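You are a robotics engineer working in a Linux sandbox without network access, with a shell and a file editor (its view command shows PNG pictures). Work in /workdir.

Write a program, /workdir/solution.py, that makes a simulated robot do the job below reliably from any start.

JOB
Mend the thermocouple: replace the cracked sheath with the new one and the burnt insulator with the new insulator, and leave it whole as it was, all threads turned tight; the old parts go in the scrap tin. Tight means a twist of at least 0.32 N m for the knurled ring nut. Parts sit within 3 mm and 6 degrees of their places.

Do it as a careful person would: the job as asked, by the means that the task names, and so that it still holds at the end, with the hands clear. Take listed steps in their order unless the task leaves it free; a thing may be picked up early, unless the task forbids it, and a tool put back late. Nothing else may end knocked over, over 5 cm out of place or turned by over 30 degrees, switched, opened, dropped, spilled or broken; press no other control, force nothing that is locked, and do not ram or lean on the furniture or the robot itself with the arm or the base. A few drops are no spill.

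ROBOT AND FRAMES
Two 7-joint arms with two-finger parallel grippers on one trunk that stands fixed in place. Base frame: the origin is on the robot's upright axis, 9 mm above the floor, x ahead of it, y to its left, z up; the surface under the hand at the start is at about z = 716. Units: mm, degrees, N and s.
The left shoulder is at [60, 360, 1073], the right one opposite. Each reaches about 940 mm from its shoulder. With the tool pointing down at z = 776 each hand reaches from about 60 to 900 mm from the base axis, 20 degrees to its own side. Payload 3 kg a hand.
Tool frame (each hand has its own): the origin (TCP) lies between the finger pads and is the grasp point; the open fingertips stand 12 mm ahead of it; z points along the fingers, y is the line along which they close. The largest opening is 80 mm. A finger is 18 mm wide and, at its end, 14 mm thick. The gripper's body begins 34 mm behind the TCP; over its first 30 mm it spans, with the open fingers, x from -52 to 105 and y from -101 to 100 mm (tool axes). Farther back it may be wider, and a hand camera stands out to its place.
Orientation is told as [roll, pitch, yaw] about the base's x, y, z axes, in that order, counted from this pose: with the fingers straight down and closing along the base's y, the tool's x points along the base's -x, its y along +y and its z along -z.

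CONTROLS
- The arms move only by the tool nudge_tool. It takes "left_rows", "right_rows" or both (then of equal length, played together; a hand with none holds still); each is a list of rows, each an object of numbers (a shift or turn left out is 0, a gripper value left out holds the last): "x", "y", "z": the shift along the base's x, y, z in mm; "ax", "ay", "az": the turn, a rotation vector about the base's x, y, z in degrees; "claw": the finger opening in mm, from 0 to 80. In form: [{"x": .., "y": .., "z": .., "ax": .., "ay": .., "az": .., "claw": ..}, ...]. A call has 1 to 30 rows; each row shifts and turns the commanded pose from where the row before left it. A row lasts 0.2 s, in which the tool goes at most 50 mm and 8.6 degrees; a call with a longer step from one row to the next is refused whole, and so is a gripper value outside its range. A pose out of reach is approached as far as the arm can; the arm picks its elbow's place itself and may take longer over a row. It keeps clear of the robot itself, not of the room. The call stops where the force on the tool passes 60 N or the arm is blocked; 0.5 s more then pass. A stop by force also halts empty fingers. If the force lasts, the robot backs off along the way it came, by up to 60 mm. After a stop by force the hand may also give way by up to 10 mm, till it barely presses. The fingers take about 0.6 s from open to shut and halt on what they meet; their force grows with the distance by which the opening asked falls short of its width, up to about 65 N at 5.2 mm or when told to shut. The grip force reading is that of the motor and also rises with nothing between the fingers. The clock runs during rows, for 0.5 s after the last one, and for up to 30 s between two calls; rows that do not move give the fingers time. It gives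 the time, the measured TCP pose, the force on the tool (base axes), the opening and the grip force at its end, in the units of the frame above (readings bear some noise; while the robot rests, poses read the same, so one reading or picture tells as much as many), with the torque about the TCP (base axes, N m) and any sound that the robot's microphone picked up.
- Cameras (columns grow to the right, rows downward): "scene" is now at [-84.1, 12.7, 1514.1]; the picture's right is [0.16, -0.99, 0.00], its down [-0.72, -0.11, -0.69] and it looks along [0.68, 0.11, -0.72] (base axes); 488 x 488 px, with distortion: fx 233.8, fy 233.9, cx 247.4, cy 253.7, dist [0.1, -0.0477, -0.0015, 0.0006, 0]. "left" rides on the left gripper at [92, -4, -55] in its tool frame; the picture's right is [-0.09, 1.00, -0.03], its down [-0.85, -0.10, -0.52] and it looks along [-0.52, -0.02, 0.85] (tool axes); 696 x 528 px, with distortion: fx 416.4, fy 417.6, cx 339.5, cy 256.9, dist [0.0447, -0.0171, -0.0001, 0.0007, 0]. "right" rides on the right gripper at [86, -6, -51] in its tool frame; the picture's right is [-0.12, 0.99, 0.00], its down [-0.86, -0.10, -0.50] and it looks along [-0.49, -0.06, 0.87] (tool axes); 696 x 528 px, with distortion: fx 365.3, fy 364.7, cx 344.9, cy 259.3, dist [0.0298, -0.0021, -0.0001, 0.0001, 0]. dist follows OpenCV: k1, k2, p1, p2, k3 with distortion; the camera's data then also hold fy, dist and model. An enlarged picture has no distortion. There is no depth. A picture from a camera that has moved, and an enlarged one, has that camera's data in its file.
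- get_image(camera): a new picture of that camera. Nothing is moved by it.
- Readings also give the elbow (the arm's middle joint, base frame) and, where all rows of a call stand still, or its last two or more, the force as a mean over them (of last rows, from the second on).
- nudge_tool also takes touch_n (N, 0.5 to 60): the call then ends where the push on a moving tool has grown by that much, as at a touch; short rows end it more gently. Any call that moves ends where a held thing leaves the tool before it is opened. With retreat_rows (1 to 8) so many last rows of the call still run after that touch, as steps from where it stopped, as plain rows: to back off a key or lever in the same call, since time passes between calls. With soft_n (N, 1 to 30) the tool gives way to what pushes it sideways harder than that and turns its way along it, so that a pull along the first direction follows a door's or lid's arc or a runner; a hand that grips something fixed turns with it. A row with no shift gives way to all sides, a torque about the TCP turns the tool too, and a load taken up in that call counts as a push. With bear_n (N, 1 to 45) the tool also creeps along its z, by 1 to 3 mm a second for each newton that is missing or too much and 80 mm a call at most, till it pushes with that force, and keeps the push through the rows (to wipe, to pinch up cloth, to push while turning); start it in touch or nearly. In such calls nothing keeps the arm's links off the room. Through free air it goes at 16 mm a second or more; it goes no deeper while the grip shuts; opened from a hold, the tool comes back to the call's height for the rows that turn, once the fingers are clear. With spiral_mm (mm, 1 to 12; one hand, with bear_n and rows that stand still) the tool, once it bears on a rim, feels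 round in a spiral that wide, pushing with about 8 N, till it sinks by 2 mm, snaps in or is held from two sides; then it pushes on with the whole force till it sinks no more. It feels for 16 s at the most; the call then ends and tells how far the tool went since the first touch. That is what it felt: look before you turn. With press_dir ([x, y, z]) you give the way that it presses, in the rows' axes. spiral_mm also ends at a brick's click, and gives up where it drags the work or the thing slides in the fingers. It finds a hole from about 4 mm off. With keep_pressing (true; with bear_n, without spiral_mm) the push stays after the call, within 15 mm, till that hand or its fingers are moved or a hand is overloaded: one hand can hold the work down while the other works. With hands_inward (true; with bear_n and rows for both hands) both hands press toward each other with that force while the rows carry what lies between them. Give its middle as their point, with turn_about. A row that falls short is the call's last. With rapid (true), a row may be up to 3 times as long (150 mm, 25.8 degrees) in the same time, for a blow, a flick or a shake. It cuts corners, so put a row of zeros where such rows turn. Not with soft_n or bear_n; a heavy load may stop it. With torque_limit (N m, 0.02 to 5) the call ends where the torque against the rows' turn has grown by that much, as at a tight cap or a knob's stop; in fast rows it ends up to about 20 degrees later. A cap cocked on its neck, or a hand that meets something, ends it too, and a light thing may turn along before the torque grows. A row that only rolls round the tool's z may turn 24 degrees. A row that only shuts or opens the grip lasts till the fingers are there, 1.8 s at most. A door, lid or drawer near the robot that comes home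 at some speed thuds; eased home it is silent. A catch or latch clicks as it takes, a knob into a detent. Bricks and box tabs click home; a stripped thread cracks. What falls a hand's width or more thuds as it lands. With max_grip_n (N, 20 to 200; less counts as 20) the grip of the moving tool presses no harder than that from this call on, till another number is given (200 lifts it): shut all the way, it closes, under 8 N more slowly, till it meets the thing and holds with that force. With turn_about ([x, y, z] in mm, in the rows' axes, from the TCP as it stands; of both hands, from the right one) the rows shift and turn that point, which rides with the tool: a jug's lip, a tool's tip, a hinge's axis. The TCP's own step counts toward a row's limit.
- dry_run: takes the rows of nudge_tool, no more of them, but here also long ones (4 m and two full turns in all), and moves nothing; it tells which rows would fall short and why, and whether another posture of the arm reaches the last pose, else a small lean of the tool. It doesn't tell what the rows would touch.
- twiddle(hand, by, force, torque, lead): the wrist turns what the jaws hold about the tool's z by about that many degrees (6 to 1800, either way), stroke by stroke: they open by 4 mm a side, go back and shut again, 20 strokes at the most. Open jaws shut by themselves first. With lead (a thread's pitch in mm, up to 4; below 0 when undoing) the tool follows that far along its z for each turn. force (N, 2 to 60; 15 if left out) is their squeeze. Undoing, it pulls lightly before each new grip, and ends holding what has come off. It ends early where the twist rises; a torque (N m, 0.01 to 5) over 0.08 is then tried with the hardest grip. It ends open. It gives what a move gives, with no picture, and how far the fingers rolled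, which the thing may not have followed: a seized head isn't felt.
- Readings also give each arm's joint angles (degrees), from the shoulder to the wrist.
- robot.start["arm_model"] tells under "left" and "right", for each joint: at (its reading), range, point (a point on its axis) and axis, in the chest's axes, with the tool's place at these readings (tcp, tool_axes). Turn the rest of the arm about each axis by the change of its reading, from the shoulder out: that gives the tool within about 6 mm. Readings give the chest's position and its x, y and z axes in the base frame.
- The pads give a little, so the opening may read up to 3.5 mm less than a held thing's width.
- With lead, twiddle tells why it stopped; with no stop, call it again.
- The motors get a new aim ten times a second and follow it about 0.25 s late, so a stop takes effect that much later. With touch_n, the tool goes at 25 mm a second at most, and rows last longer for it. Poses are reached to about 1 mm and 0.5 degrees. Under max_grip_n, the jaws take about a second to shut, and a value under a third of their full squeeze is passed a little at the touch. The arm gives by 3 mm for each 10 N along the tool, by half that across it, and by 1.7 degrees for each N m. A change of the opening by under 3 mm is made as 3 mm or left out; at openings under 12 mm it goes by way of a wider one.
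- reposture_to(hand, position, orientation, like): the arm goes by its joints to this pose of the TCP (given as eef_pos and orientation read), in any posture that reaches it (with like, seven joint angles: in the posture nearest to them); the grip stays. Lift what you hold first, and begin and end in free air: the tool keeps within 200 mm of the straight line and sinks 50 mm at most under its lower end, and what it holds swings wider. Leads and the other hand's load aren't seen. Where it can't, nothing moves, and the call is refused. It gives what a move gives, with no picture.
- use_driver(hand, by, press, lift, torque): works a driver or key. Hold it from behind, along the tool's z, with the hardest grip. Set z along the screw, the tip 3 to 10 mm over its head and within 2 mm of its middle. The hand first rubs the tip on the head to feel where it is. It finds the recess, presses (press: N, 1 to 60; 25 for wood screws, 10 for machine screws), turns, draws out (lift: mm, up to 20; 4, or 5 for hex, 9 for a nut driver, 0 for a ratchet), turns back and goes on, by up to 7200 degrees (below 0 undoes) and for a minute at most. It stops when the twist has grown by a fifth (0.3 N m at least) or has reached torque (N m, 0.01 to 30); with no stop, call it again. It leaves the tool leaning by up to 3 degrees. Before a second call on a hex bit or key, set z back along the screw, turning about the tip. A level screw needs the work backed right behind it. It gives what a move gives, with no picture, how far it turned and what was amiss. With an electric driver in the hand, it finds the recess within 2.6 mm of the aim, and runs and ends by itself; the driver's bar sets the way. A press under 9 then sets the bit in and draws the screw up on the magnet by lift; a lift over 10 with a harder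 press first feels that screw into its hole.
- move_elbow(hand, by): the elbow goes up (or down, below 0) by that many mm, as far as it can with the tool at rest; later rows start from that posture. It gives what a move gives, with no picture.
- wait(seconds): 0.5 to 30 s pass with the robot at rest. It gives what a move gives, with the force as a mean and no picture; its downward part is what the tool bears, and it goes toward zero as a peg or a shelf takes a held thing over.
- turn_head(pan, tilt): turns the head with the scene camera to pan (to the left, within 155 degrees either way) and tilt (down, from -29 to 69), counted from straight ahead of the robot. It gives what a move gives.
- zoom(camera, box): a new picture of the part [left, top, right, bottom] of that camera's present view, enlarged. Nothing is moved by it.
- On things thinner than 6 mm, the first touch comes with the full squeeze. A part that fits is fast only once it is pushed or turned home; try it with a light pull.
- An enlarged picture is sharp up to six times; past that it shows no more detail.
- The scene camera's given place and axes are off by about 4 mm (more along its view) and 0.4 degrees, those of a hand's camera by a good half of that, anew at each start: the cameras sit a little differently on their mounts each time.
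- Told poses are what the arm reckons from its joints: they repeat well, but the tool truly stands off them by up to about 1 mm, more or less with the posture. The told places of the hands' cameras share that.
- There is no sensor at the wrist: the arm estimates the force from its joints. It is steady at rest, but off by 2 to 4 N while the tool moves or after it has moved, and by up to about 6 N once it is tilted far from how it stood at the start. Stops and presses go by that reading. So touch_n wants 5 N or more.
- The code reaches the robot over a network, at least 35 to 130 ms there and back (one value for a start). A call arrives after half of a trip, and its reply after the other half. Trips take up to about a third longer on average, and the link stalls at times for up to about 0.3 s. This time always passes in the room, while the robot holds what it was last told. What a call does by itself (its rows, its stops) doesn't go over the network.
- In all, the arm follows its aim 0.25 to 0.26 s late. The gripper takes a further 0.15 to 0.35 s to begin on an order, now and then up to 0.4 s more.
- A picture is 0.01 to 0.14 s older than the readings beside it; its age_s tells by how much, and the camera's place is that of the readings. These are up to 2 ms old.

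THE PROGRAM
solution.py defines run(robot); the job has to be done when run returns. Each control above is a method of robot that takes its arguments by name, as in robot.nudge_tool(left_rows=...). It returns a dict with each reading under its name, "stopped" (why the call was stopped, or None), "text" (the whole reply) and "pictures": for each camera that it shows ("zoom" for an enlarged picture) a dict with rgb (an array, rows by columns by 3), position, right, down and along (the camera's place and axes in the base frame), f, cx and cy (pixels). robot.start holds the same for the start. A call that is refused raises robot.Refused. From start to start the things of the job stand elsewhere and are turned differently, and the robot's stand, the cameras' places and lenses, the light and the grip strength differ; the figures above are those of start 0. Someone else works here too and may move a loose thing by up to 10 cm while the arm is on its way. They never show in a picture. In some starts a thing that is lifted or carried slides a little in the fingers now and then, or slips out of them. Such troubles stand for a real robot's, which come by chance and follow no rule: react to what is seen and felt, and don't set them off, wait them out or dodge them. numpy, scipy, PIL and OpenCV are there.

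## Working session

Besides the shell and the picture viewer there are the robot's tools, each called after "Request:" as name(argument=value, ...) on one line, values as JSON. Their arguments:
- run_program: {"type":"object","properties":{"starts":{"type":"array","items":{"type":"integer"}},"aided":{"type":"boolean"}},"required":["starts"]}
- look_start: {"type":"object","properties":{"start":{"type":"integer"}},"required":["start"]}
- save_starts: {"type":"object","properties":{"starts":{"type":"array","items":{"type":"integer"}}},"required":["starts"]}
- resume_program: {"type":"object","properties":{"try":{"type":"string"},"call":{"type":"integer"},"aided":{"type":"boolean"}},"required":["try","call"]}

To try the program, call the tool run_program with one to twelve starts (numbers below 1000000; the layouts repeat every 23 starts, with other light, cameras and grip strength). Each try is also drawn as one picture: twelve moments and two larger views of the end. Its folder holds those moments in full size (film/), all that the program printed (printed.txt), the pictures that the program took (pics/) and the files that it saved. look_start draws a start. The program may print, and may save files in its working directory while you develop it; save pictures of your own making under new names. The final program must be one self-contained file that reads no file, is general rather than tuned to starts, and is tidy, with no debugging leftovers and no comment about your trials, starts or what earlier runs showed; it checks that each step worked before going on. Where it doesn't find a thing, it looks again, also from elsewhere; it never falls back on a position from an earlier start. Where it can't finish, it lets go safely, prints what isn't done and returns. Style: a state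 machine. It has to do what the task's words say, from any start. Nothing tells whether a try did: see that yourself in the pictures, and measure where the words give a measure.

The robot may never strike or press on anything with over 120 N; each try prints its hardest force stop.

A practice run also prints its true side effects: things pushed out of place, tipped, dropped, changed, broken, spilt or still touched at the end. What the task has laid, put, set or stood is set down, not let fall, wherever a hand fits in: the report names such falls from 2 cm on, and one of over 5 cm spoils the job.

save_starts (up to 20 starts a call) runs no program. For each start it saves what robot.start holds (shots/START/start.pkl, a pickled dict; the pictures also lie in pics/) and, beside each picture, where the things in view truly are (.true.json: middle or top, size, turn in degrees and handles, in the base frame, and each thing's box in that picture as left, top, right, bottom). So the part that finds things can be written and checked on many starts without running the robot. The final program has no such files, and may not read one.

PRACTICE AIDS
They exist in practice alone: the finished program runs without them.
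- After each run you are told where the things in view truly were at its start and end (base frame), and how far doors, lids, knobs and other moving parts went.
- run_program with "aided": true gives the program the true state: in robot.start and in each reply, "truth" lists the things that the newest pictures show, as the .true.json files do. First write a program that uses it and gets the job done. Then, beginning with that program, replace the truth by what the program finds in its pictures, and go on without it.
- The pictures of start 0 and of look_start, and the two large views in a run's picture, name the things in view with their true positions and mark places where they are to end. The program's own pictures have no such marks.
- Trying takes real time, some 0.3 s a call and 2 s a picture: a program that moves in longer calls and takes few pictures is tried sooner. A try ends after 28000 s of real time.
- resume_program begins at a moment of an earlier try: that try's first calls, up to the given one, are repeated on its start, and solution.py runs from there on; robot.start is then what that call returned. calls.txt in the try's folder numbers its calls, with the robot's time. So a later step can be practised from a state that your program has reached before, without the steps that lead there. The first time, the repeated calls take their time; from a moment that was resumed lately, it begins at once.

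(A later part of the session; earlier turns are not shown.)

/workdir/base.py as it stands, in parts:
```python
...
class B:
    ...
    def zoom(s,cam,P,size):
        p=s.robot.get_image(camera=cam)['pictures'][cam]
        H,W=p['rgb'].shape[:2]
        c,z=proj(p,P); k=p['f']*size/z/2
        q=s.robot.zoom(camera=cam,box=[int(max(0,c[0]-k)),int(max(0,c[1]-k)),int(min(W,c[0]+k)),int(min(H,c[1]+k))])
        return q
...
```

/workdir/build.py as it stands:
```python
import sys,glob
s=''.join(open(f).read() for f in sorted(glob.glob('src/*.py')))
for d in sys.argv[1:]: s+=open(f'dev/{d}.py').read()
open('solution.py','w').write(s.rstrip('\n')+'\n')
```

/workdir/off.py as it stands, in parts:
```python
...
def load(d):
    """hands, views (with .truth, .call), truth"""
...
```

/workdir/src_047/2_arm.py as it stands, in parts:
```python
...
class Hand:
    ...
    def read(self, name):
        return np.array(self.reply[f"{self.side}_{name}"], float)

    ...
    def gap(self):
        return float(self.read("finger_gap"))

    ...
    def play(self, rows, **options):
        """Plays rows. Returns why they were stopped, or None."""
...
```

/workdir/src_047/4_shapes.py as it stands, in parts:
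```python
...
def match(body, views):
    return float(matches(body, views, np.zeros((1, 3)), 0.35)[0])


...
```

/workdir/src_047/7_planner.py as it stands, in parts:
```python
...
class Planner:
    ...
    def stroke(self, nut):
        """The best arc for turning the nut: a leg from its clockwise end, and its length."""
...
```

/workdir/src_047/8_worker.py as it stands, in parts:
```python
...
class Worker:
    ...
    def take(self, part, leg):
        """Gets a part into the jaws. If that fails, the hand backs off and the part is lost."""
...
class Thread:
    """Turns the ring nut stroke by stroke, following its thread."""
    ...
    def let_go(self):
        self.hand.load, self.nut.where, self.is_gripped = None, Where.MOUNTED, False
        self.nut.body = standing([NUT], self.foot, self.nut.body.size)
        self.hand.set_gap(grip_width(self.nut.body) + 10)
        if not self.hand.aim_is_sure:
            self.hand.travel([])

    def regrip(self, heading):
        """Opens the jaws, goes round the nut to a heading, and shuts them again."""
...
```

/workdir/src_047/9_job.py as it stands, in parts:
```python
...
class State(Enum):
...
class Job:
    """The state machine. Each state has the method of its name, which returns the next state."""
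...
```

Request:
run_program(starts=[419,420,421,422,423,424,425,426,427,428])

```text
start 419: the program ran to its end; ended at 1006 s after 508 calls; force stops 0; side effects: none; picture: runs/048_start419/film.png
truly, at the start (base frame, mm): insulator middle [817.0, 322.0, 744.0], turned -42.0 degrees; sheath middle [689.0, 469.0, 746.0], turned 2.0 degrees; knurled ring nut middle [739.0, 354.0, 792.0], turned -86.0 degrees; cracked sheath middle [739.0, 354.0, 838.0], turned -86.0 degrees; scrap tin top [703.0, 70.0, 736.0], turned -68.0 degrees; scrap tin middle [703.0, 70.0, 747.0], turned -68.0 degrees
truly, at the end (base frame, mm): sheath middle [739.0, 353.0, 838.0], turned 81.0 degrees; knurled ring nut middle [739.0, 354.0, 792.0], turned -45.0 degrees; cracked sheath middle [712.0, 51.0, 750.0], turned 29.0 degrees; burnt insulator middle [698.0, 121.0, 748.0], turned 94.0 degrees; scrap tin top [703.0, 70.0, 736.0], turned -68.0 degrees
Setback while threading on the new insulator and those above it: the new insulator has moved
The thermocouple is mended, and the old parts are in the scrap tin.

start 420: the program ran to its end; ended at 1212 s after 649 calls; force stops 0; side effects: none; picture: runs/048_start420/film.png
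truly, at the start (base frame, mm): insulator middle [751.0, 271.0, 737.0], turned -117.0 degrees; sheath middle [698.0, 99.0, 770.0], turned 166.0 degrees; knurled ring nut middle [772.0, 146.0, 782.0], turned -77.0 degrees; cracked sheath middle [772.0, 146.0, 826.0], turned -77.0 degrees; scrap tin top [769.0, -198.0, 730.0], turned -79.0 degrees; scrap tin middle [769.0, -198.0, 741.0], turned -79.0 degrees
truly, at the end (base frame, mm): sheath middle [773.0, 146.0, 826.0], turned 56.0 degrees; knurled ring nut middle [772.0, 146.0, 782.0], turned 117.0 degrees; cracked sheath middle [763.0, -172.0, 743.0], turned -165.0 degrees; burnt insulator middle [777.0, -241.0, 741.0], turned 176.0 degrees; scrap tin top [769.0, -198.0, 730.0], turned -79.0 degrees
The thermocouple is mended, and the old parts are in the scrap tin.

start 421: the program ran to its end; ended at 894 s after 450 calls; force stops 0; side effects: none; picture: runs/048_start421/film.png
truly, at the start (base frame, mm): insulator middle [839.0, -265.0, 743.0], turned -81.0 degrees; sheath middle [645.0, -13.0, 779.0], turned 34.0 degrees; knurled ring nut middle [776.0, -203.0, 792.0], turned -94.0 degrees; cracked sheath middle [776.0, -203.0, 840.0], turned -94.0 degrees; scrap tin top [641.0, -299.0, 735.0], turned 117.0 degrees; scrap tin middle [641.0, -299.0, 747.0], turned 117.0 degrees
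truly, at the end (base frame, mm): sheath middle [775.0, -202.0, 840.0], turned 124.0 degrees; knurled ring nut middle [776.0, -203.0, 792.0], turned -48.0 degrees; cracked sheath middle [635.0, -278.0, 749.0], turned 29.0 degrees; burnt insulator middle [665.0, -343.0, 747.0], turned -154.0 degrees; scrap tin top [641.0, -299.0, 735.0], turned 117.0 degrees
The thermocouple is mended, and the old parts are in the scrap tin.

start 422: the program ran to its end; ended at 1440 s after 813 calls; force stops 0; side effects: none; picture: runs/048_start422/film.png
truly, at the start (base frame, mm): insulator middle [791.0, 223.0, 759.0], turned -70.0 degrees; sheath middle [683.0, 7.0, 780.0], turned 173.0 degrees; knurled ring nut middle [760.0, -35.0, 793.0], turned -92.0 degrees; cracked sheath middle [760.0, -35.0, 840.0], turned -92.0 degrees; scrap tin top [682.0, -189.0, 737.0], turned -117.0 degrees; scrap tin middle [682.0, -189.0, 749.0], turned -117.0 degrees
truly, at the end (base frame, mm): sheath middle [761.0, -34.0, 840.0], turned -157.0 degrees; knurled ring nut middle [760.0, -35.0, 793.0], turned -35.0 degrees; cracked sheath middle [693.0, -168.0, 751.0], turned -37.0 degrees; burnt insulator middle [660.0, -235.0, 749.0], turned -145.0 degrees; scrap tin top [682.0, -189.0, 737.0], turned -117.0 degrees
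Setback while threading on the new insulator and those above it: the new insulator has moved
The thermocouple is mended, and the old parts are in the scrap tin.

start 423: the program ran to its end; ended at 1341 s after 701 calls; force stops 0; side effects: none; picture: runs/048_start423/film.png
truly, at the start (base frame, mm): insulator middle [832.0, 186.0, 733.0], turned -54.0 degrees; sheath middle [647.0, 190.0, 765.0], turned 87.0 degrees; knurled ring nut middle [766.0, 7.0, 777.0], turned -90.0 degrees; cracked sheath middle [766.0, 7.0, 820.0], turned -90.0 degrees; scrap tin top [671.0, -180.0, 726.0], turned -35.0 degrees; peg board middle [702.0, 300.0, 737.0], turned -124.0 degrees; scrap tin middle [671.0, -180.0, 739.0], turned -35.0 degrees
truly, at the end (base frame, mm): sheath middle [766.0, 7.0, 820.0], turned -5.0 degrees; knurled ring nut middle [766.0, 7.0, 777.0], turned 139.0 degrees; cracked sheath middle [652.0, -168.0, 739.0], turned 149.0 degrees; burnt insulator middle [697.0, -197.0, 737.0], turned -139.0 degrees; scrap tin top [671.0, -180.0, 726.0], turned -35.0 degrees
The thermocouple is mended, and the old parts are in the scrap tin.

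start 424: the program ran to its end; ended at 1273 s after 662 calls; force stops 0; side effects: none; picture: runs/048_start424/film.png
truly, at the start (base frame, mm): insulator middle [697.0, -27.0, 730.0], turned -147.0 degrees; sheath middle [771.0, 290.0, 778.0], turned 172.0 degrees; knurled ring nut middle [772.0, -74.0, 777.0], turned -95.0 degrees; cracked sheath middle [772.0, -74.0, 821.0], turned -95.0 degrees; scrap tin top [789.0, -369.0, 723.0], turned -96.0 degrees; scrap tin middle [789.0, -369.0, 735.0], turned -96.0 degrees; peg board middle [789.0, 252.0, 734.0], turned -93.0 degrees
truly, at the end (base frame, mm): sheath middle [771.0, -75.0, 821.0], turned -112.0 degrees; knurled ring nut middle [772.0, -74.0, 777.0], turned -75.0 degrees; cracked sheath middle [790.0, -388.0, 737.0], turned 2.0 degrees; burnt insulator middle [809.0, -326.0, 734.0], turned -6.0 degrees; scrap tin top [789.0, -369.0, 723.0], turned -96.0 degrees
The thermocouple is mended, and the old parts are in the scrap tin.

start 425: the program ran to its end; ended at 1146 s after 595 calls; force stops 0; side effects: none; picture: runs/048_start425/film.png
truly, at the start (base frame, mm): insulator middle [699.0, 245.0, 730.0], turned 105.0 degrees; sheath middle [683.0, 187.0, 763.0], turned -1.0 degrees; knurled ring nut middle [750.0, 70.0, 775.0], turned -92.0 degrees; cracked sheath middle [750.0, 70.0, 819.0], turned -92.0 degrees; scrap tin top [814.0, -193.0, 723.0], turned -57.0 degrees; peg board middle [743.0, 365.0, 734.0], turned -87.0 degrees; scrap tin middle [814.0, -193.0, 736.0], turned -57.0 degrees
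truly, at the end (base frame, mm): sheath middle [749.0, 70.0, 819.0], turned -43.0 degrees; knurled ring nut middle [750.0, 70.0, 775.0], turned -106.0 degrees; cracked sheath middle [823.0, -210.0, 737.0], turned 120.0 degrees; burnt insulator middle [798.0, -168.0, 735.0], turned 138.0 degrees; scrap tin top [814.0, -192.0, 723.0], turned -57.0 degrees
The thermocouple is mended, and the old parts are in the scrap tin.

start 426: the program ran to its end; ended at 1105 s after 562 calls; force stops 0; side effects: none; picture: runs/048_start426/film.png
truly, at the start (base frame, mm): insulator middle [824.0, 246.0, 755.0], turned -16.0 degrees; sheath middle [857.0, 77.0, 775.0], turned -177.0 degrees; knurled ring nut middle [763.0, -87.0, 788.0], turned -90.0 degrees; cracked sheath middle [763.0, -87.0, 833.0], turned -90.0 degrees; scrap tin top [798.0, -362.0, 733.0], turned -81.0 degrees; peg board middle [728.0, 270.0, 745.0], turned -50.0 degrees
truly, at the end (base frame, mm): sheath middle [763.0, -87.0, 833.0], turned -177.0 degrees; knurled ring nut middle [763.0, -87.0, 788.0], turned 46.0 degrees; cracked sheath middle [804.0, -383.0, 747.0], turned 59.0 degrees; burnt insulator middle [797.0, -329.0, 745.0], turned -45.0 degrees; scrap tin top [799.0, -362.0, 733.0], turned -81.0 degrees
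The thermocouple is mended, and the old parts are in the scrap tin.

start 427: the program ran to its end; ended at 1449 s after 754 calls; force stops 0; side effects: none; picture: runs/048_start427/film.png
truly, at the start (base frame, mm): insulator middle [751.0, 234.0, 740.0], turned 13.0 degrees; sheath middle [678.0, 360.0, 786.0], turned -172.0 degrees; knurled ring nut middle [791.0, 111.0, 785.0], turned -76.0 degrees; cracked sheath middle [791.0, 111.0, 829.0], turned -76.0 degrees; scrap tin top [834.0, -98.0, 732.0], turned -112.0 degrees; peg board middle [732.0, 372.0, 743.0], turned -76.0 degrees
truly, at the end (base frame, mm): sheath middle [792.0, 111.0, 829.0], turned 173.0 degrees; knurled ring nut middle [791.0, 111.0, 785.0], turned -124.0 degrees; cracked sheath middle [824.0, -116.0, 745.0], turned 58.0 degrees; burnt insulator middle [863.0, -62.0, 743.0], turned -61.0 degrees; scrap tin top [834.0, -98.0, 732.0], turned -112.0 degrees
Setback while putting the cracked sheath into the tin: the cracked sheath does not sit in the jaws as it was taken
Setback while threading on the new insulator and those above it: the new insulator has moved
The thermocouple is mended, and the old parts are in the scrap tin.

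start 428: the program ran to its end; ended at 2264 s after 1311 calls; force stops 0; side effects: none; picture: runs/048_start428/film.png
truly, at the start (base frame, mm): insulator middle [625.0, 131.0, 727.0], turned 9.0 degrees; sheath middle [632.0, 272.0, 775.0], turned -162.0 degrees; knurled ring nut middle [755.0, -23.0, 774.0], turned -92.0 degrees; cracked sheath middle [755.0, -23.0, 820.0], turned -92.0 degrees; scrap tin top [693.0, -242.0, 720.0], turned -52.0 degrees; peg board middle [709.0, 271.0, 731.0], turned -155.0 degrees; scrap tin middle [693.0, -242.0, 733.0], turned -52.0 degrees
truly, at the end (base frame, mm): sheath middle [754.0, -22.0, 820.0], turned 123.0 degrees; knurled ring nut middle [755.0, -23.0, 774.0], turned -71.0 degrees; cracked sheath middle [707.0, -263.0, 734.0], turned -142.0 degrees; burnt insulator middle [666.0, -206.0, 732.0], turned 28.0 degrees; scrap tin top [693.0, -242.0, 720.0], turned -53.0 degrees
Setback while turning the ring nut tight: the nut does not get tight
Setback while turning the ring nut tight: the nut does not get tight
Setback while turning the ring nut tight: the nut does not get tight
Setback while turning the ring nut tight: the nut does not get tight
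Setback while turning the ring nut tight: the nut does not get tight
Setback while turning the ring nut tight: the nut does not get tight
Setback while turning the ring nut tight: the nut does not get tight
Setback while turning the ring nut tight: the nut does not get tight
Not done: turning the ring nut tight; checking the work.
```

```bash
cd /workdir; grep -v "nudge_tool\|move_elbow" runs/048_start428/calls.txt | awk '$1>330 && $1<760' | tr '\n' ';'; echo; cat dev/probe.py | head -40; cat dev/crank.py; cat t_thread.py
```

```text
332 621.7 s zoom;337 629.3 s zoom;339 630.7 s zoom;348 646.5 s zoom;350 652.5 s zoom;354 658.2 s zoom;359 667.5 s zoom;361 668.8 s zoom;371 687.9 s zoom;374 699.8 s zoom;377 704.3 s zoom;382 714.2 s zoom;384 715.5 s zoom;


def run(robot):
    np.set_printoptions(precision=1, suppress=True, linewidth=200)
    def say(tag, r):
        z = robot.zoom(camera='left', box=[110, 160, 590, 524])
        print(tag, r['left_eef_pos'], 'F', r['left_wrist_force'], 'gap', r['left_finger_gap'], (r.get('stopped') or '')[:30], [(t.get('centre'), t.get('size')) for t in z.get('truth') or [] if t['name'] == 'sheath'])
    say('start', robot.start)
    z = robot.start['left_eef_pos'][2]
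    say('up', robot.nudge_tool(left_rows=[{'z': max(1050 - z, 0) / 6, 'claw': 60}] * 6))
    say('over', robot.reposture_to(hand='left', position=[794.5, 109.8, 1030], orientation=[-0.1, -0.4, -164.8]))
    for rows, opt in (([{'z': -40}] * 3 + [{}], {}), ([{'z': -5}] * 6, {'touch_n': 8}), ([{'claw': 0}], {}),
                      ([{'z': 5}] * 4, {'touch_n': 40}), ([{'z': -4}] * 10, {'touch_n': 12}), ([{'claw': 40}], {}), ([{'z': 10}] * 4, {})):
        say(str(rows[0]), robot.nudge_tool(left_rows=rows, **opt))

def _crank(self):
    arc = self.arc(); self.worker.take(self.nut, arc); th = self.thread = Thread(arc, self.nut); h = arc.hand
    def rd():
        v = []
        for _ in range(3):
            h.play([{}] * 2); v.append(float(h.read('ft_torque')[2]))
        return v
    total = th.stroke(th.first + 30)[0]
    th.let_go(); print('BASE', rd())
    for _ in range(4):
        th.regrip(th.last); print('REGRIP', rd(), h.read('finger_force'))
        a = th.last
        while a - 7 > th.first:
            a -= 7; t, s = th.stroke(a, 4); total += t; txt = h.reply['text']
            print('CR %.0f' % total, round(float(h.read('ft_torque')[2]), 2), rd(), 'lag %.1f' % (th.heading(h.pose()[1]) - a), s, [l for l in txt.split('\n') if 'sound' in l.lower() or 'heard' in l.lower() or 'crack' in l.lower()][:2])
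    th.let_go()
    return State.DONE
Job.undo_nut = _crank
import re,sys,glob
for d in sorted(glob.glob('runs/'+sys.argv[1])):
    st=None; un=0; ti=0; z=[]; rest=[]; last=[]; rise=None
    for l in open(d+'/log.txt'):
        if l.startswith('=='): st=l.split()[1]
        m=re.search(r'stroke\([-\d., ]+\) -> \(([-\d.]+), (\w+).*?\[\s*[-\d.]+\s+[-\d.]+\s+([\d.]+)\s*\] gap.*? T\[.*?, .*?, (.*?)\]',l)
        if m:
            a=float(m[1])
            if st=='UNDO_NUT': un+=a; z0=z[0] if z else float(m[3])-a/360; z=[z0]
            else: ti+=a; last.append((round(a),m[2][0],float(m[4]))); zf=float(m[3])
        m=re.search(r'thread_on\(\w+\) -> ([-\d.]+)',l)
        if m and st=='FIT_NUT': rest.append(float(m[1]))
        m=re.search(r'sight_seat.*ring nut.* -> ([-\d.]+)',l)
        if m and st=='VERIFY': rise=float(m[1])
    if last: print(d[5:],'undo %.2f tight %.2f'%(un/360,-ti/360),'rest',rest,'foot end-home %.1f'%(zf-z[0]),'rise',rise,last[-4:])
```

View /workdir/runs/048_start428/film.png

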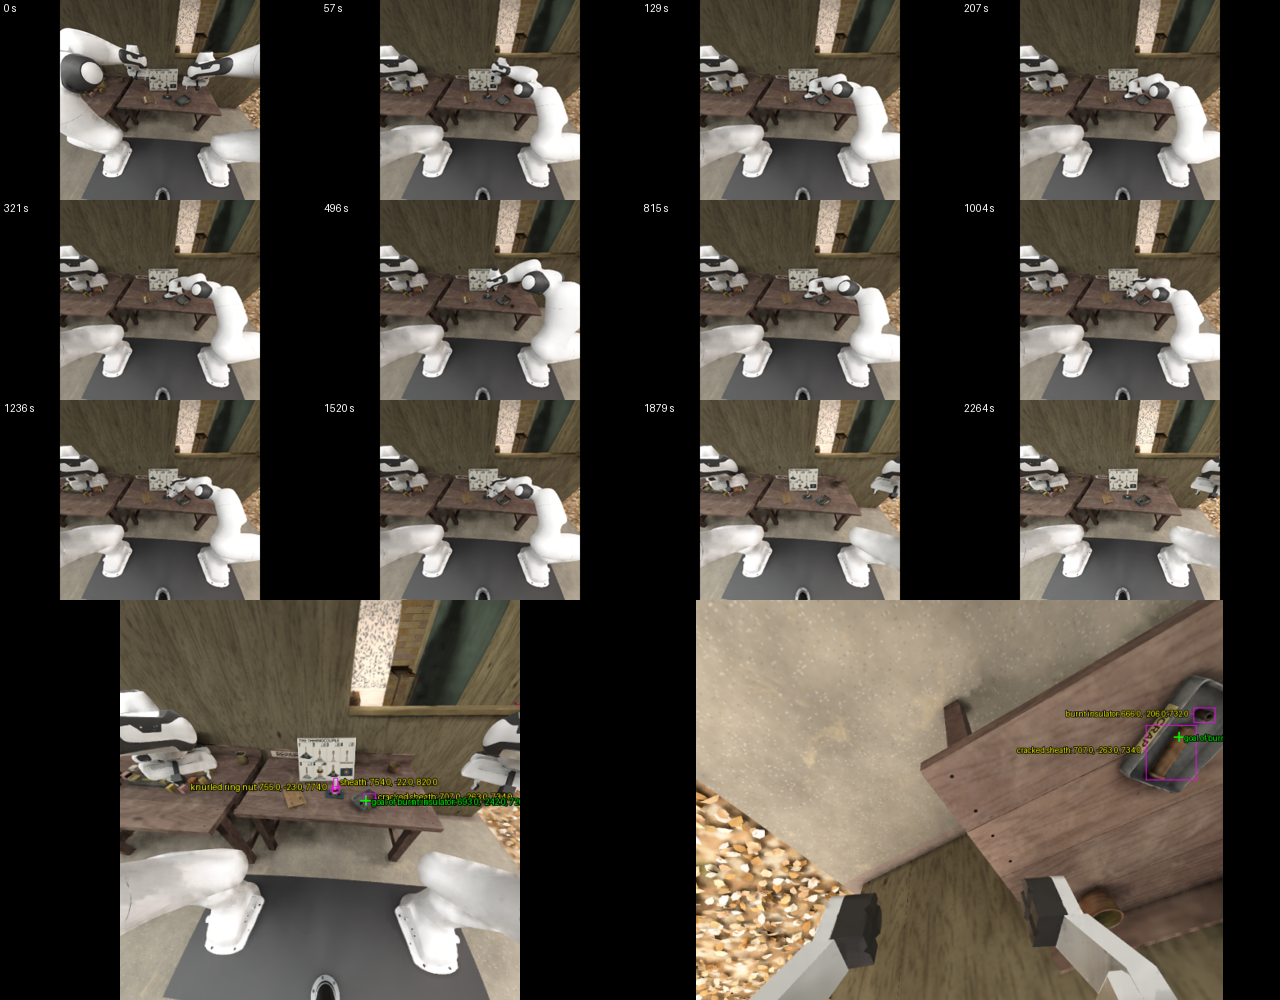

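```bash
cd /workdir && cat > dev/crank2.py <<'EOF'

def _crank(self):
    arc = self.arc(); self.worker.take(self.nut, arc); th = self.thread = Thread(arc, self.nut); h = arc.hand
    def nut():
        z = self.robot.zoom(camera=h.side, box=[200, 250, 500, 477])
        return [t.get('turn') or t.get('yaw') or {k: v for k, v in t.items() if 'turn' in k} for t in z['truth'] if 'nut' in t['name']]
    def rd():
        v = []
        for _ in range(4):
            h.play([{}] * 2); v.append(float(h.read('ft_torque')[2]))
        return v
    print('CR GRIP', h.read('finger_force'), h.gap(), th.first, th.last, nut(), rd())
    for _ in range(2):
        t, s = th.stroke(th.last); print('CR undo %.0f' % t, h.read('ft_torque')[2], nut()); th.regrip(th.first)
    th.regrip(th.last)
    for k in range(5):
        b = h.read('ft_torque')[2]; t, s = th.stroke(th.first, 8, torque_limit=0.65 if k < 3 else 0.48); print('CR fast %.0f' % t, bool(s), b, h.read('ft_torque')[2], rd(), nut()); th.regrip(th.last)
    for lim in (0.48, 0.48, 0.65, 5, 0.48, 0.4):
        b = h.read('ft_torque')[2]; t, s = th.stroke(th.last - 30, 2, torque_limit=lim); print('CR slow', lim, '%.1f' % t, bool(s), b, h.read('ft_torque')[2], rd(), nut()); th.regrip(th.last)
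    th.let_go()
    return State.DONE
Job.undo_nut = _crank
EOF
python build.py crank2 rec keep log && python -c "import solution"; python -c "
import json,glob
print(json.load(open(sorted(glob.glob('shots/0/pics/*.true.json'))[0])))" | cut -c1-600
```

```text
{'time_s': 0.0, 'things': [{'name': 'insulator', 'centre': [591.0, 337.0, 741.0], 'size': [15.0, 15.0, 23.0], 'yaw': 83.0, 'tilt': 0, 'foot_top_z': [730.0, 752.0], 'box': [441, 130, 462, 152]}, {'name': 'sheath', 'centre': [854.0, 221.0, 760.0], 'size': [31.0, 30.0, 88.0], 'yaw': 12.0, 'tilt': 0, 'foot_top_z': [716.0, 805.0], 'box': [340, 326, 366, 392]}, {'name': 'knurled ring nut', 'centre': [787.0, 62.0, 772.0], 'size': [43.0, 43.0, 20.0], 'yaw': -83.0, 'tilt': 0, 'foot_top_z': [763.0, 782.0], 'box': [196, 316, 236, 353]}, {'name': 'cracked sheath', 'centre': [787.0, 62.0, 816.0], 'size': [
```

Request:
run_program(starts=[428,409,410,412,413,414,415,416,417,418], aided=true)

```text
start 428: the program ran to its end; ended at 271 s after 172 calls; force stops 0; side effects: none; picture: runs/049_start428/film.png
truly, at the start (base frame, mm): insulator middle [625.0, 131.0, 727.0], turned 9.0 degrees; sheath middle [632.0, 272.0, 775.0], turned -162.0 degrees; knurled ring nut middle [755.0, -23.0, 774.0], turned -92.0 degrees; cracked sheath middle [755.0, -23.0, 820.0], turned -92.0 degrees; scrap tin top [693.0, -242.0, 720.0], turned -52.0 degrees; peg board middle [709.0, 271.0, 731.0], turned -155.0 degrees; scrap tin middle [693.0, -242.0, 733.0], turned -52.0 degrees
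truly, at the end (base frame, mm): insulator middle [625.0, 131.0, 727.0], turned 9.0 degrees; sheath middle [632.0, 272.0, 775.0], turned -162.0 degrees; knurled ring nut middle [755.0, -23.0, 774.0], turned -110.0 degrees; cracked sheath middle [755.0, -22.0, 820.0], turned -92.0 degrees; scrap tin top [693.0, -242.0, 720.0], turned -52.0 degrees
DONE 0

start 409: the program ran to its end; ended at 256 s after 174 calls; force stops 0; side effects: none; picture: runs/049_start409/film.png
truly, at the start (base frame, mm): insulator middle [700.0, 218.0, 737.0], turned -51.0 degrees; sheath middle [682.0, 82.0, 773.0], turned 67.0 degrees; knurled ring nut middle [754.0, 105.0, 787.0], turned -89.0 degrees; cracked sheath middle [754.0, 105.0, 834.0], turned -89.0 degrees; scrap tin top [754.0, -209.0, 729.0], turned -77.0 degrees
truly, at the end (base frame, mm): insulator middle [700.0, 218.0, 737.0], turned -51.0 degrees; sheath middle [682.0, 82.0, 773.0], turned 67.0 degrees; knurled ring nut middle [754.0, 105.0, 787.0], turned -109.0 degrees; cracked sheath middle [754.0, 105.0, 834.0], turned -89.0 degrees; scrap tin top [754.0, -209.0, 729.0], turned -77.0 degrees
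DONE 0

start 410: the program ran to its end; ended at 273 s after 175 calls; force stops 0; side effects: none; picture: runs/049_start410/film.png
truly, at the start (base frame, mm): insulator middle [844.0, -98.0, 732.0], turned 79.0 degrees; sheath middle [622.0, 147.0, 783.0], turned -10.0 degrees; knurled ring nut middle [770.0, -86.0, 782.0], turned -91.0 degrees; cracked sheath middle [770.0, -86.0, 826.0], turned -91.0 degrees; scrap tin top [785.0, -359.0, 729.0], turned -144.0 degrees; peg board middle [636.0, 103.0, 740.0], turned -104.0 degrees
truly, at the end (base frame, mm): insulator middle [844.0, -98.0, 732.0], turned 79.0 degrees; sheath middle [622.0, 147.0, 783.0], turned -10.0 degrees; knurled ring nut middle [770.0, -86.0, 782.0], turned -126.0 degrees; cracked sheath middle [770.0, -86.0, 826.0], turned -91.0 degrees; scrap tin top [785.0, -359.0, 729.0], turned -144.0 degrees
DONE 0

start 412: the program ran to its end; ended at 278 s after 174 calls; force stops 0; side effects: none; picture: runs/049_start412/film.png
truly, at the start (base frame, mm): insulator middle [571.0, 205.0, 758.0], turned 74.0 degrees; sheath middle [629.0, 164.0, 790.0], turned 108.0 degrees; knurled ring nut middle [770.0, -33.0, 789.0], turned -87.0 degrees; cracked sheath middle [770.0, -33.0, 832.0], turned -87.0 degrees; scrap tin top [772.0, -237.0, 738.0], turned -78.0 degrees; peg board middle [631.0, 171.0, 749.0], turned -80.0 degrees; scrap tin middle [772.0, -237.0, 749.0], turned -78.0 degrees
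truly, at the end (base frame, mm): insulator middle [571.0, 205.0, 758.0], turned 74.0 degrees; sheath middle [629.0, 164.0, 790.0], turned 108.0 degrees; knurled ring nut middle [770.0, -33.0, 789.0], turned -111.0 degrees; cracked sheath middle [770.0, -33.0, 832.0], turned -87.0 degrees; scrap tin top [772.0, -237.0, 738.0], turned -78.0 degrees
DONE 0

start 413: the program ran to its end; ended at 277 s after 175 calls; force stops 0; side effects: none; picture: runs/049_start413/film.png
truly, at the start (base frame, mm): insulator middle [628.0, 186.0, 729.0], turned 84.0 degrees; sheath middle [816.0, 96.0, 762.0], turned -11.0 degrees; knurled ring nut middle [757.0, -57.0, 775.0], turned -88.0 degrees; cracked sheath middle [757.0, -57.0, 819.0], turned -88.0 degrees; scrap tin top [661.0, -276.0, 722.0], turned -67.0 degrees; peg board middle [736.0, 163.0, 733.0], turned -124.0 degrees; scrap tin middle [661.0, -276.0, 735.0], turned -67.0 degrees
truly, at the end (base frame, mm): insulator middle [628.0, 186.0, 729.0], turned 84.0 degrees; sheath middle [816.0, 96.0, 762.0], turned -11.0 degrees; knurled ring nut middle [757.0, -57.0, 775.0], turned -122.0 degrees; cracked sheath middle [757.0, -57.0, 819.0], turned -88.0 degrees; scrap tin top [661.0, -276.0, 722.0], turned -67.0 degrees
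DONE 0

start 414: the program ran to its end; ended at 258 s after 174 calls; force stops 0; side effects: none; picture: runs/049_start414/film.png
truly, at the start (base frame, mm): insulator middle [591.0, 337.0, 741.0], turned 83.0 degrees; sheath middle [854.0, 221.0, 760.0], turned 12.0 degrees; knurled ring nut middle [787.0, 63.0, 772.0], turned -83.0 degrees; cracked sheath middle [787.0, 63.0, 816.0], turned -83.0 degrees; scrap tin top [711.0, -139.0, 720.0], turned -92.0 degrees; scrap tin middle [711.0, -139.0, 733.0], turned -92.0 degrees; peg board middle [628.0, 281.0, 731.0], turned -100.0 degrees
truly, at the end (base frame, mm): sheath middle [854.0, 221.0, 760.0], turned 12.0 degrees; knurled ring nut middle [787.0, 63.0, 772.0], turned -111.0 degrees; cracked sheath middle [787.0, 63.0, 816.0], turned -83.0 degrees; scrap tin top [711.0, -139.0, 720.0], turned -92.0 degrees
DONE 0

start 415: the program ran to its end; ended at 252 s after 174 calls; force stops 0; side effects: none; picture: runs/049_start415/film.png
truly, at the start (base frame, mm): insulator middle [678.0, 255.0, 742.0], turned 123.0 degrees; sheath middle [749.0, 251.0, 789.0], turned 129.0 degrees; knurled ring nut middle [785.0, -13.0, 788.0], turned -93.0 degrees; cracked sheath middle [785.0, -13.0, 831.0], turned -93.0 degrees; scrap tin top [799.0, -242.0, 735.0], turned -79.0 degrees; scrap tin middle [799.0, -242.0, 746.0], turned -79.0 degrees; peg board middle [818.0, 203.0, 746.0], turned -72.0 degrees
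truly, at the end (base frame, mm): insulator middle [678.0, 255.0, 742.0], turned 123.0 degrees; sheath middle [749.0, 251.0, 789.0], turned 129.0 degrees; knurled ring nut middle [785.0, -13.0, 788.0], turned -138.0 degrees; cracked sheath middle [785.0, -13.0, 831.0], turned -93.0 degrees; scrap tin top [799.0, -242.0, 735.0], turned -79.0 degrees
DONE 0

start 416: the program ran to its end; ended at 255 s after 173 calls; force stops 0; side effects: none; picture: runs/049_start416/film.png
truly, at the start (base frame, mm): insulator middle [616.0, 107.0, 747.0], turned -14.0 degrees; sheath middle [636.0, 199.0, 782.0], turned -147.0 degrees; knurled ring nut middle [755.0, 50.0, 781.0], turned -88.0 degrees; cracked sheath middle [755.0, 50.0, 828.0], turned -88.0 degrees; scrap tin top [814.0, -222.0, 724.0], turned -119.0 degrees; peg board middle [618.0, 202.0, 736.0], turned -83.0 degrees
truly, at the end (base frame, mm): insulator middle [616.0, 107.0, 747.0], turned -14.0 degrees; sheath middle [636.0, 199.0, 782.0], turned -147.0 degrees; knurled ring nut middle [755.0, 50.0, 781.0], turned -101.0 degrees; cracked sheath middle [755.0, 50.0, 828.0], turned -88.0 degrees; scrap tin top [814.0, -222.0, 724.0], turned -119.0 degrees
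DONE 0

start 417: the program ran to its end; ended at 260 s after 178 calls; force stops 0; side effects: none; picture: runs/049_start417/film.png
truly, at the start (base frame, mm): insulator middle [659.0, 318.0, 740.0], turned 60.0 degrees; sheath middle [795.0, 351.0, 772.0], turned 34.0 degrees; knurled ring nut middle [802.0, 218.0, 784.0], turned -80.0 degrees; cracked sheath middle [802.0, 218.0, 827.0], turned -80.0 degrees; scrap tin top [752.0, 18.0, 733.0], turned -48.0 degrees; scrap tin middle [752.0, 18.0, 745.0], turned -48.0 degrees
truly, at the end (base frame, mm): sheath middle [795.0, 351.0, 772.0], turned 34.0 degrees; knurled ring nut middle [802.0, 218.0, 784.0], turned -104.0 degrees; cracked sheath middle [802.0, 218.0, 827.0], turned -80.0 degrees; scrap tin top [752.0, 18.0, 733.0], turned -48.0 degrees
DONE 0

start 418: the program ran to its end; ended at 290 s after 188 calls; force stops 0; side effects: none; picture: runs/049_start418/film.png
truly, at the start (base frame, mm): insulator middle [678.0, 185.0, 740.0], turned 165.0 degrees; sheath middle [811.0, 221.0, 790.0], turned 111.0 degrees; knurled ring nut middle [747.0, -98.0, 789.0], turned -99.0 degrees; cracked sheath middle [747.0, -98.0, 836.0], turned -99.0 degrees; scrap tin top [725.0, -270.0, 732.0], turned -107.0 degrees; peg board middle [804.0, 184.0, 744.0], turned -120.0 degrees; scrap tin middle [725.0, -270.0, 745.0], turned -107.0 degrees
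truly, at the end (base frame, mm): insulator middle [678.0, 185.0, 740.0], turned 165.0 degrees; sheath middle [811.0, 221.0, 790.0], turned 111.0 degrees; knurled ring nut middle [747.0, -98.0, 789.0], turned -124.0 degrees; cracked sheath middle [747.0, -98.0, 836.0], turned -99.0 degrees; scrap tin top [725.0, -270.0, 732.0], turned -107.0 degrees
DONE 0
```

```bash
cd /workdir && for s in 428 416 409 415; do echo "-- $s"; grep "^CR" runs/049_start$s/log.txt | cut -c4-130; done; grep -h "^CR GRIP\|^CR slow 5" runs/049_start*/log.txt | cut -c4-130
```

```text
-- 428
GRIP 46.2 44.5 50.0 105.00000000000001 [-92.0] [0.41, 0.42, 0.26, 0.22]
undo 55 0.03 [-36.0]
undo 54 0.1 [19.0]
fast -55 False 0.15 0.17 [0.11, 0.11, 0.16, 0.12] [-37.0]
fast -55 False 0.19 0.11 [0.15, 0.1, 0.12, 0.11] [-92.0]
fast -19 True 0.13 -0.08 [-0.09, -0.06, 0.74, 0.74] [-109.0]
fast -1 True 0.53 0.36 [0.05, -0.05, 0.42, 0.43] [-109.0]
fast -54 False 0.07 0.96 [0.97, 0.85, 0.53, 0.87] [-109.0]
slow 0.48 -19.6 True 0.47 -0.09 [0.71, -0.08, -0.08, -0.26] [-109.0]
slow 0.48 -0.4 True 0.09 0.02 [0.5, 0.62, 0.65, 0.25] [-109.0]
slow 0.65 -29.2 False 0.48 0.74 [0.47, 0.67, 0.66, 0.64] [-110.0]
slow 5 -28.8 False 0.46 0.8 [0.81, 0.75, 0.71, 0.36] [-110.0]
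slow 0.48 -20.8 True -0.16 -0.03 [-0.16, -0.15, -0.33, 0.6] [-110.0]
slow 0.4 -0.1 True 0.55 0.23 [-0.01, 0.0, -0.06, 0.4] [-110.0]
-- 416
GRIP 31.5 46.4 0.0 65.0 [-88.0] [0.46, 0.18, 0.19, 0.47]
undo 65 0.21 [-23.0]
undo 65 0.13 [42.0]
fast -65 False 0.12 0.13 [0.2, 0.22, 0.19, 0.21] [-23.0]
fast -65 False 0.06 0.17 [0.17, 0.42, 0.17, 0.17] [-88.0]
fast -27 True 0.1 -0.02 [-0.4, 0.29, -0.36, 0.33] [-97.0]
fast -0 True 0.17 -0.35 [-0.27, 0.44, 0.44, -0.24] [-100.0]
fast -1 True -0.29 -0.34 [0.82, 0.56, 0.74, 0.58] [-100.0]
slow 0.48 -29.8 False -0.2 0.37 [0.04, 0.35, 0.03, 0.44] [-101.0]
slow 0.48 -1.3 True 0.41 -0.12 [0.76, 0.66, 0.02, 0.87] [-101.0]
slow 0.65 -1.5 True -0.22 0.66 [0.89, 0.7, 0.72, -0.02] [-101.0]
slow 5 -29.8 False -0.14 0.14 [0.38, -0.11, 0.32, 0.16] [-101.0]
slow 0.48 -1.2 True 0.29 -0.05 [-0.18, 0.43, -0.46, 0.71] [-101.0]
slow 0.4 -0.8 True -0.69 0.08 [0.27, -0.45, 0.27, -0.44] [-101.0]
-- 409
GRIP 58.3 47.1 -114.99999999999997 -69.99999999999999 [-89.0] [-0.12, 0.06, -0.03, -0.03]
undo 45 0.15 [-44.0]
undo 45 -0.02 [4.0]
fast -45 False 0.08 0.21 [0.21, 0.17, 0.16, 0.21] [-41.0]
fast -45 False 0.01 0.18 [0.22, 0.2, 0.23, 0.23] [-85.0]
fast -22 True 0.14 -0.1 [-0.59, -0.75, -0.76, -0.83] [-108.0]
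fast 1 True 0.04 -0.1 [-0.1, 0.61, -0.03, 0.12] [-108.0]
fast -0 True -0.09 0.06 [0.14, 0.7, 0.25, 0.77] [-108.0]
slow 0.48 -25.5 True 0.2 0.53 [0.25, 0.36, 0.35, 0.34] [-108.0]
slow 0.48 0.3 True 0.04 0.31 [-0.12, 0.08, 0.1, 0.11] [-108.0]
slow 0.65 0.2 True 0.0 -0.03 [0.59, 0.61, 0.03, 0.05] [-109.0]
slow 5 -27.3 False 0.46 1.21 [1.13, 0.65, 1.11, 1.06] [-109.0]
slow 0.48 0.5 True -0.14 -0.16 [0.01, 0.09, 0.64, 0.04] [-109.0]
slow 0.4 0.2 True -0.15 0.42 [0.5, 0.0, 0.05, 0.21] [-109.0]
-- 415
GRIP 46.0 42.9 50.0 95.0 [-93.0] [0.43, 0.45, 0.43, 0.4]
undo 45 0.07 [-48.0]
undo 45 0.31 [-4.0]
fast -45 False 0.18 0.21 [0.23, 0.18, 0.22, 0.22] [-49.0]
fast -45 False 0.17 0.42 [0.22, 0.24, 0.22, 0.23] [-94.0]
fast -25 True 0.29 -0.47 [-0.14, -0.62, -0.73, -0.54] [-121.0]
fast -43 False 0.98 1.73 [1.67, 1.72, 1.55, -0.07] [-133.0]
fast -7 True -0.59 -1.47 [0.08, -1.03, 0.22, -1.1] [-138.0]
slow 0.48 -9.1 True 0.48 0.7 [0.62, -0.47, 1.0, 0.99] [-138.0]
slow 0.48 -0.1 True -0.27 0.72 [-0.74, -0.89, 0.66, -1.39] [-138.0]
slow 0.65 -1.0 True -0.83 -1.05 [0.25, -1.34, -0.85, 0.35] [-137.0]
slow 5 -26.7 False -0.94 1.41 [1.14, 0.58, 0.98, -0.46] [-139.0]
slow 0.48 -0.6 True 1.09 1.07 [-1.04, -0.61, 1.03, 0.78] [-139.0]
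slow 0.4 -0.1 True -0.44 -0.78 [-0.5, -0.75, 0.72, -0.54] [-138.0]
GRIP 58.3 47.1 -114.99999999999997 -69.99999999999999 [-89.0] [-0.12, 0.06, -0.03, -0.03]
slow 5 -27.3 False 0.46 1.21 [1.13, 0.65, 1.11, 1.06] [-109.0]
GRIP 54.8 42.6 44.99999999999999 110.0 [-91.0] [0.4, 0.32, 0.29, 0.11]
slow 5 -27.6 False 1.02 1.07 [1.01, 1.02, 0.98, 0.0] [-127.0]
GRIP 30.4 41.1 50.0 105.00000000000001 [-87.0] [-0.06, -0.05, -0.06, -0.24]
slow 5 -28.5 False 0.37 0.7 [0.5, 0.53, 0.11, 0.58] [-110.0]
GRIP 60.4 42.2 50.0 110.0 [-88.0] [-0.01, 0.39, -0.08, -0.05]
slow 5 -27.6 False 0.71 1.31 [1.27, 0.05, 1.23, -0.01] [-123.0]
GRIP 34.0 42.9 5.0 55.0 [-83.0] [-0.45, 0.04, -0.1, -0.57]
slow 5 -28.8 False 0.52 0.58 [0.3, -0.51, 0.48, 0.62] [-111.0]
GRIP 46.0 42.9 50.0 95.0 [-93.0] [0.43, 0.45, 0.43, 0.4]
slow 5 -26.7 False -0.94 1.41 [1.14, 0.58, 0.98, -0.46] [-139.0]
GRIP 31.5 46.4 0.0 65.0 [-88.0] [0.46, 0.18, 0.19, 0.47]
slow 5 -29.8 False -0.14 0.14 [0.38, -0.11, 0.32, 0.16] [-101.0]
GRIP 62.0 42.2 14.999999999999996 75.0 [-80.0] [0.44, 0.6, 0.61, 0.61]
slow 5 -28.6 False 0.12 0.94 [0.92, 0.41, 0.71, 0.72] [-104.0]
GRIP 45.8 46.8 44.99999999999999 115.0 [-99.0] [0.23, -0.14, 0.21, 0.24]
slow 5 -27.0 False -0.36 1.74 [1.45, 0.81, 1.35, 0.27] [-124.0]
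GRIP 46.2 44.5 50.0 105.00000000000001 [-92.0] [0.41, 0.42, 0.26, 0.22]
slow 5 -28.8 False 0.46 0.8 [0.81, 0.75, 0.71, 0.36] [-110.0]
```

```bash
cd /workdir && python - <<'EOF'
L=[l.split() for l in open('runs/048_start428/calls.txt') if l[0].isdigit()]
t=[float(l[1]) for l in L]
out=[]
for i in range(1,len(L)):
    n=int(L[i][0])
    if 560<n<760: out.append('%s%.1f'%({'n':'','m':'E','z':'Z','g':'G'}[L[i][3][0]],t[i]-t[i-1])+(' [%d]'%n if n%20==0 else ''))
print(' '.join(out)); print([l for l in L if int(l[0])>390 and l[3] in('zoom','get_image')][:2])
EOF
```

```text
1.2 0.8 1.0 1.7 1.8 1.2 0.8 1.0 1.9 1.9 1.2 0.8 1.0 1.7 1.9 1.2 0.8 1.2 1.7 1.8 [580] 1.0 0.8 1.0 1.8 1.9 1.2 0.8 1.2 1.9 1.8 1.0 0.8 1.0 1.7 1.9 1.2 0.8 1.0 1.7 1.8 [600] 1.2 0.8 1.0 1.7 1.9 1.0 0.8 1.0 1.7 1.9 1.1 0.8 1.2 1.9 1.9 1.2 0.8 1.0 1.7 2.0 [620] 1.2 0.8 1.2 1.7 1.8 1.1 0.8 1.2 2.0 1.9 1.2 0.8 1.2 1.7 1.8 1.2 0.8 1.3 1.7 5.0 [640] 1.0 1.6 1.7 1.3 1.0 0.9 1.2 1.2 1.8 1.2 0.8 1.3 1.9 2.0 1.0 0.8 1.2 1.5 2.2 1.2 [660] 0.8 1.2 2.3 2.5 2.2 0.8 1.2 1.7 2.1 1.2 0.8 1.2 1.7 2.2 1.2 0.8 1.2 1.7 2.0 1.2 [680] 0.8 1.2 1.7 1.9 1.2 0.8 1.3 1.7 1.9 1.2 0.8 1.2 1.7 1.9 1.2 0.8 1.2 1.7 2.0 1.0 [700] 0.8 1.4 2.4 2.0 2.0 0.8 1.2 1.7 2.3 1.2 0.8 1.2 1.7 1.9 1.6 0.9 1.2 1.6 2.1 1.2 [720] 0.8 1.2 1.7 2.0 1.2 0.8 1.2 1.7 2.0 1.2 0.8 1.2 1.7 2.3 1.2 0.8 1.2 1.7 2.0 1.2 [740] 0.8 1.2 1.9 2.0 1.0 0.8 1.2 1.5 2.6 1.3 0.8 1.2 1.7 2.4 1.2 0.8 1.2 1.7 2.4
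[['1134', '1848.8', 's', 'get_image'], ['1136', '1852.0', 's', 'get_image']]
```

```bash
cd /workdir && python - <<'EOF'
import glob,re,numpy as np
for d in sorted(glob.glob('runs/020_start*')):
    base=0;o=[]
    for l in open(d+'/log.txt'):
        if l.startswith('BASE'): base=np.mean(eval(l[5:]))
        if l.startswith('REGRIP'): g=l.split()[-1]; o.append('|')
        m=re.match(r'CR (\S+) (\S+) (\[.*?\]) lag (\S+)',l)
        if m and len(o)<16:
            v=np.array([float(m[2])]+eval(m[3]))-base; o.append('%s:%.2f(%s)'%(m[1],v.max(),m[4]))
    print(d[9:],g,' '.join(o))
EOF
```

```text
start0 64.6 | 23:-0.11(-0.1) 16:-0.16(0.1) 9:-0.14(-0.3) 2:-0.26(-0.1) -5:0.33(-0.1) -11:0.46(0.1) -17:0.70(0.0) | -22:0.56(0.1) -26:1.38(1.0) -31:1.57(1.0) -35:1.41(0.8) -40:0.86(-0.1) -44:1.81(1.3) -48:1.90(2.0) | |
start14 51.2 | 22:-0.21(-0.1) 15:-0.15(0.0) 8:0.08(-0.3) 1:0.13(-0.2) -6:0.48(0.2) -12:0.48(0.1) -18:0.80(0.2) -24:1.27(0.9) | -29:0.98(1.0) -34:0.64(0.9) -41:0.20(-0.1) -47:0.57(0.3) -52:1.34(1.4) -58:1.05(0.9) | |
start17 51.3 | 23:-0.24(0.3) 17:-0.36(0.5) 10:-0.07(0.4) 4:0.00(0.6) -3:0.24(0.3) -8:0.42(0.6) -15:0.24(0.3) -21:0.54(0.2) | -27:0.58(0.6) -33:0.80(0.9) -38:0.96(1.3) -43:0.46(1.2) -49:0.20(0.3) -56:-0.10(-0.2) | |
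start22 36.4 | 23:-0.19(0.2) 17:-0.39(0.6) 10:-0.22(0.3) 4:-0.08(0.4) -3:-0.00(0.3) -9:0.48(0.1) -14:0.74(0.2) -20:1.14(0.8) | -25:0.70(1.3) -31:0.40(0.6) -37:0.13(0.3) -42:0.94(1.1) -47:0.89(1.1) -53:0.79(0.9) | |
start3 37.9 | 23:-0.03(0.1) 16:0.02(0.1) 9:0.18(-0.1) 2:0.14(-0.2) -5:0.29(0.3) -10:0.46(0.6) -16:0.92(0.5) -22:0.48(0.3) | -27:0.98(0.9) -33:0.99(1.2) -38:0.82(1.0) -44:0.77(0.5) -50:0.51(0.4) -56:0.57(0.2) | |
start4 61.6 | 23:0.28(0.3) 16:0.00(0.1) 9:0.03(0.1) 3:0.05(0.2) -3:0.44(0.5) -9:0.74(0.5) -15:1.09(1.0) -20:1.19(1.2) -26:0.71(0.2) -33:0.94(-0.4) | -39:0.36(-0.1) -44:1.43(1.3) -48:1.62(1.8) -52:1.64(1.8) | |
```

```bash
cd /workdir; cat > t_twist.py <<'EOF'
import pickle,glob,sys,numpy as np
A=[];B=[]
for d in sorted(glob.glob('runs/04[56]_start*')+glob.glob('runs/037_start*')):
    f=open(d+'/rec.pkl','rb'); R=[]
    while True:
        try: n,k,r=pickle.load(f)
        except EOFError: break
        if isinstance(r,dict): r.pop('pictures',None); R.append((n,k,r))
    v=[];w=[]
    for i,(n,k,r) in enumerate(R):
        if 'torque_limit' in k:
            if r['stopped']: continue
            s='left' if 'left_rows' in k else 'right'; T=lambda j:R[j][2][s+'_ft_torque'][2]
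            if R[i-1][1].get(s+'_rows')==[{'claw':0.0}]: v.append(T(i)-T(i-2)); w.append(T(i-1)-T(i-2))
    v=np.array(v[:-2]);w=np.array(w[:-2])
    if len(v): print(d[5:],len(v),'end %.2f +-%.2f max %.2f | shut %.2f +-%.2f max %.2f'%(v.mean(),v.std(),v.max(),w.mean(),w.std(),w.max())); A+=list(v);B+=list(w)
print(np.percentile(A,[1,50,90,99,100]),np.percentile(B,[1,50,90,99,100]))
EOF
python t_twist.py
```

```text
037_start312 43 end -0.29 +-0.15 max 0.06 | shut 0.01 +-0.07 max 0.19
037_start400 44 end 0.01 +-0.20 max 0.84 | shut 0.03 +-0.11 max 0.44
037_start401 40 end 0.21 +-0.08 max 0.38 | shut -0.02 +-0.07 max 0.19
037_start402 34 end -0.00 +-0.12 max 0.29 | shut 0.00 +-0.11 max 0.30
037_start403 38 end 0.00 +-0.15 max 0.28 | shut -0.01 +-0.05 max 0.17
037_start404 44 end -0.24 +-0.17 max 0.47 | shut -0.00 +-0.08 max 0.19
037_start405 34 end 0.01 +-0.15 max 0.37 | shut -0.01 +-0.07 max 0.10
037_start406 26 end -0.10 +-0.09 max 0.04 | shut -0.02 +-0.05 max 0.07
037_start407 20 end 0.14 +-0.10 max 0.31 | shut 0.00 +-0.07 max 0.14
037_start408 40 end -0.02 +-0.13 max 0.26 | shut -0.00 +-0.05 max 0.16
045_start10 39 end 0.14 +-0.09 max 0.29 | shut 0.00 +-0.04 max 0.09
045_start11 39 end 0.16 +-0.13 max 0.44 | shut -0.01 +-0.05 max 0.14
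045_start12 36 end -0.06 +-0.09 max 0.11 | shut -0.02 +-0.03 max 0.04
045_start13 37 end 0.08 +-0.14 max 0.34 | shut -0.01 +-0.06 max 0.14
045_start14 34 end 0.22 +-0.14 max 0.48 | shut 0.01 +-0.06 max 0.14
045_start15 26 end 0.04 +-0.13 max 0.25 | shut -0.00 +-0.06 max 0.12
045_start16 23 end -0.27 +-0.29 max 0.66 | shut -0.02 +-0.05 max 0.04
045_start2 31 end -0.02 +-0.08 max 0.13 | shut -0.02 +-0.05 max 0.09
046_start10 39 end 0.11 +-0.10 max 0.29 | shut -0.01 +-0.04 max 0.09
046_start13 41 end -0.23 +-0.13 max 0.02 | shut -0.02 +-0.07 max 0.17
046_start15 33 end -0.12 +-0.09 max 0.12 | shut -0.01 +-0.05 max 0.15
046_start16 21 end -0.26 +-0.12 max 0.05 | shut 0.01 +-0.04 max 0.09
046_start17 40 end 0.32 +-0.13 max 0.72 | shut 0.02 +-0.07 max 0.23
046_start18 26 end 0.13 +-0.12 max 0.43 | shut 0.02 +-0.04 max 0.12
046_start19 36 end -0.28 +-0.11 max -0.10 | shut -0.02 +-0.07 max 0.20
046_start20 52 end 0.21 +-0.12 max 0.58 | shut 0.01 +-0.06 max 0.19
046_start22 28 end 0.25 +-0.13 max 0.53 | shut -0.01 +-0.10 max 0.24
[-0.49    0.02    0.28    0.4971  0.84  ] [-0.1857  0.      0.07    0.19    0.44  ]
```

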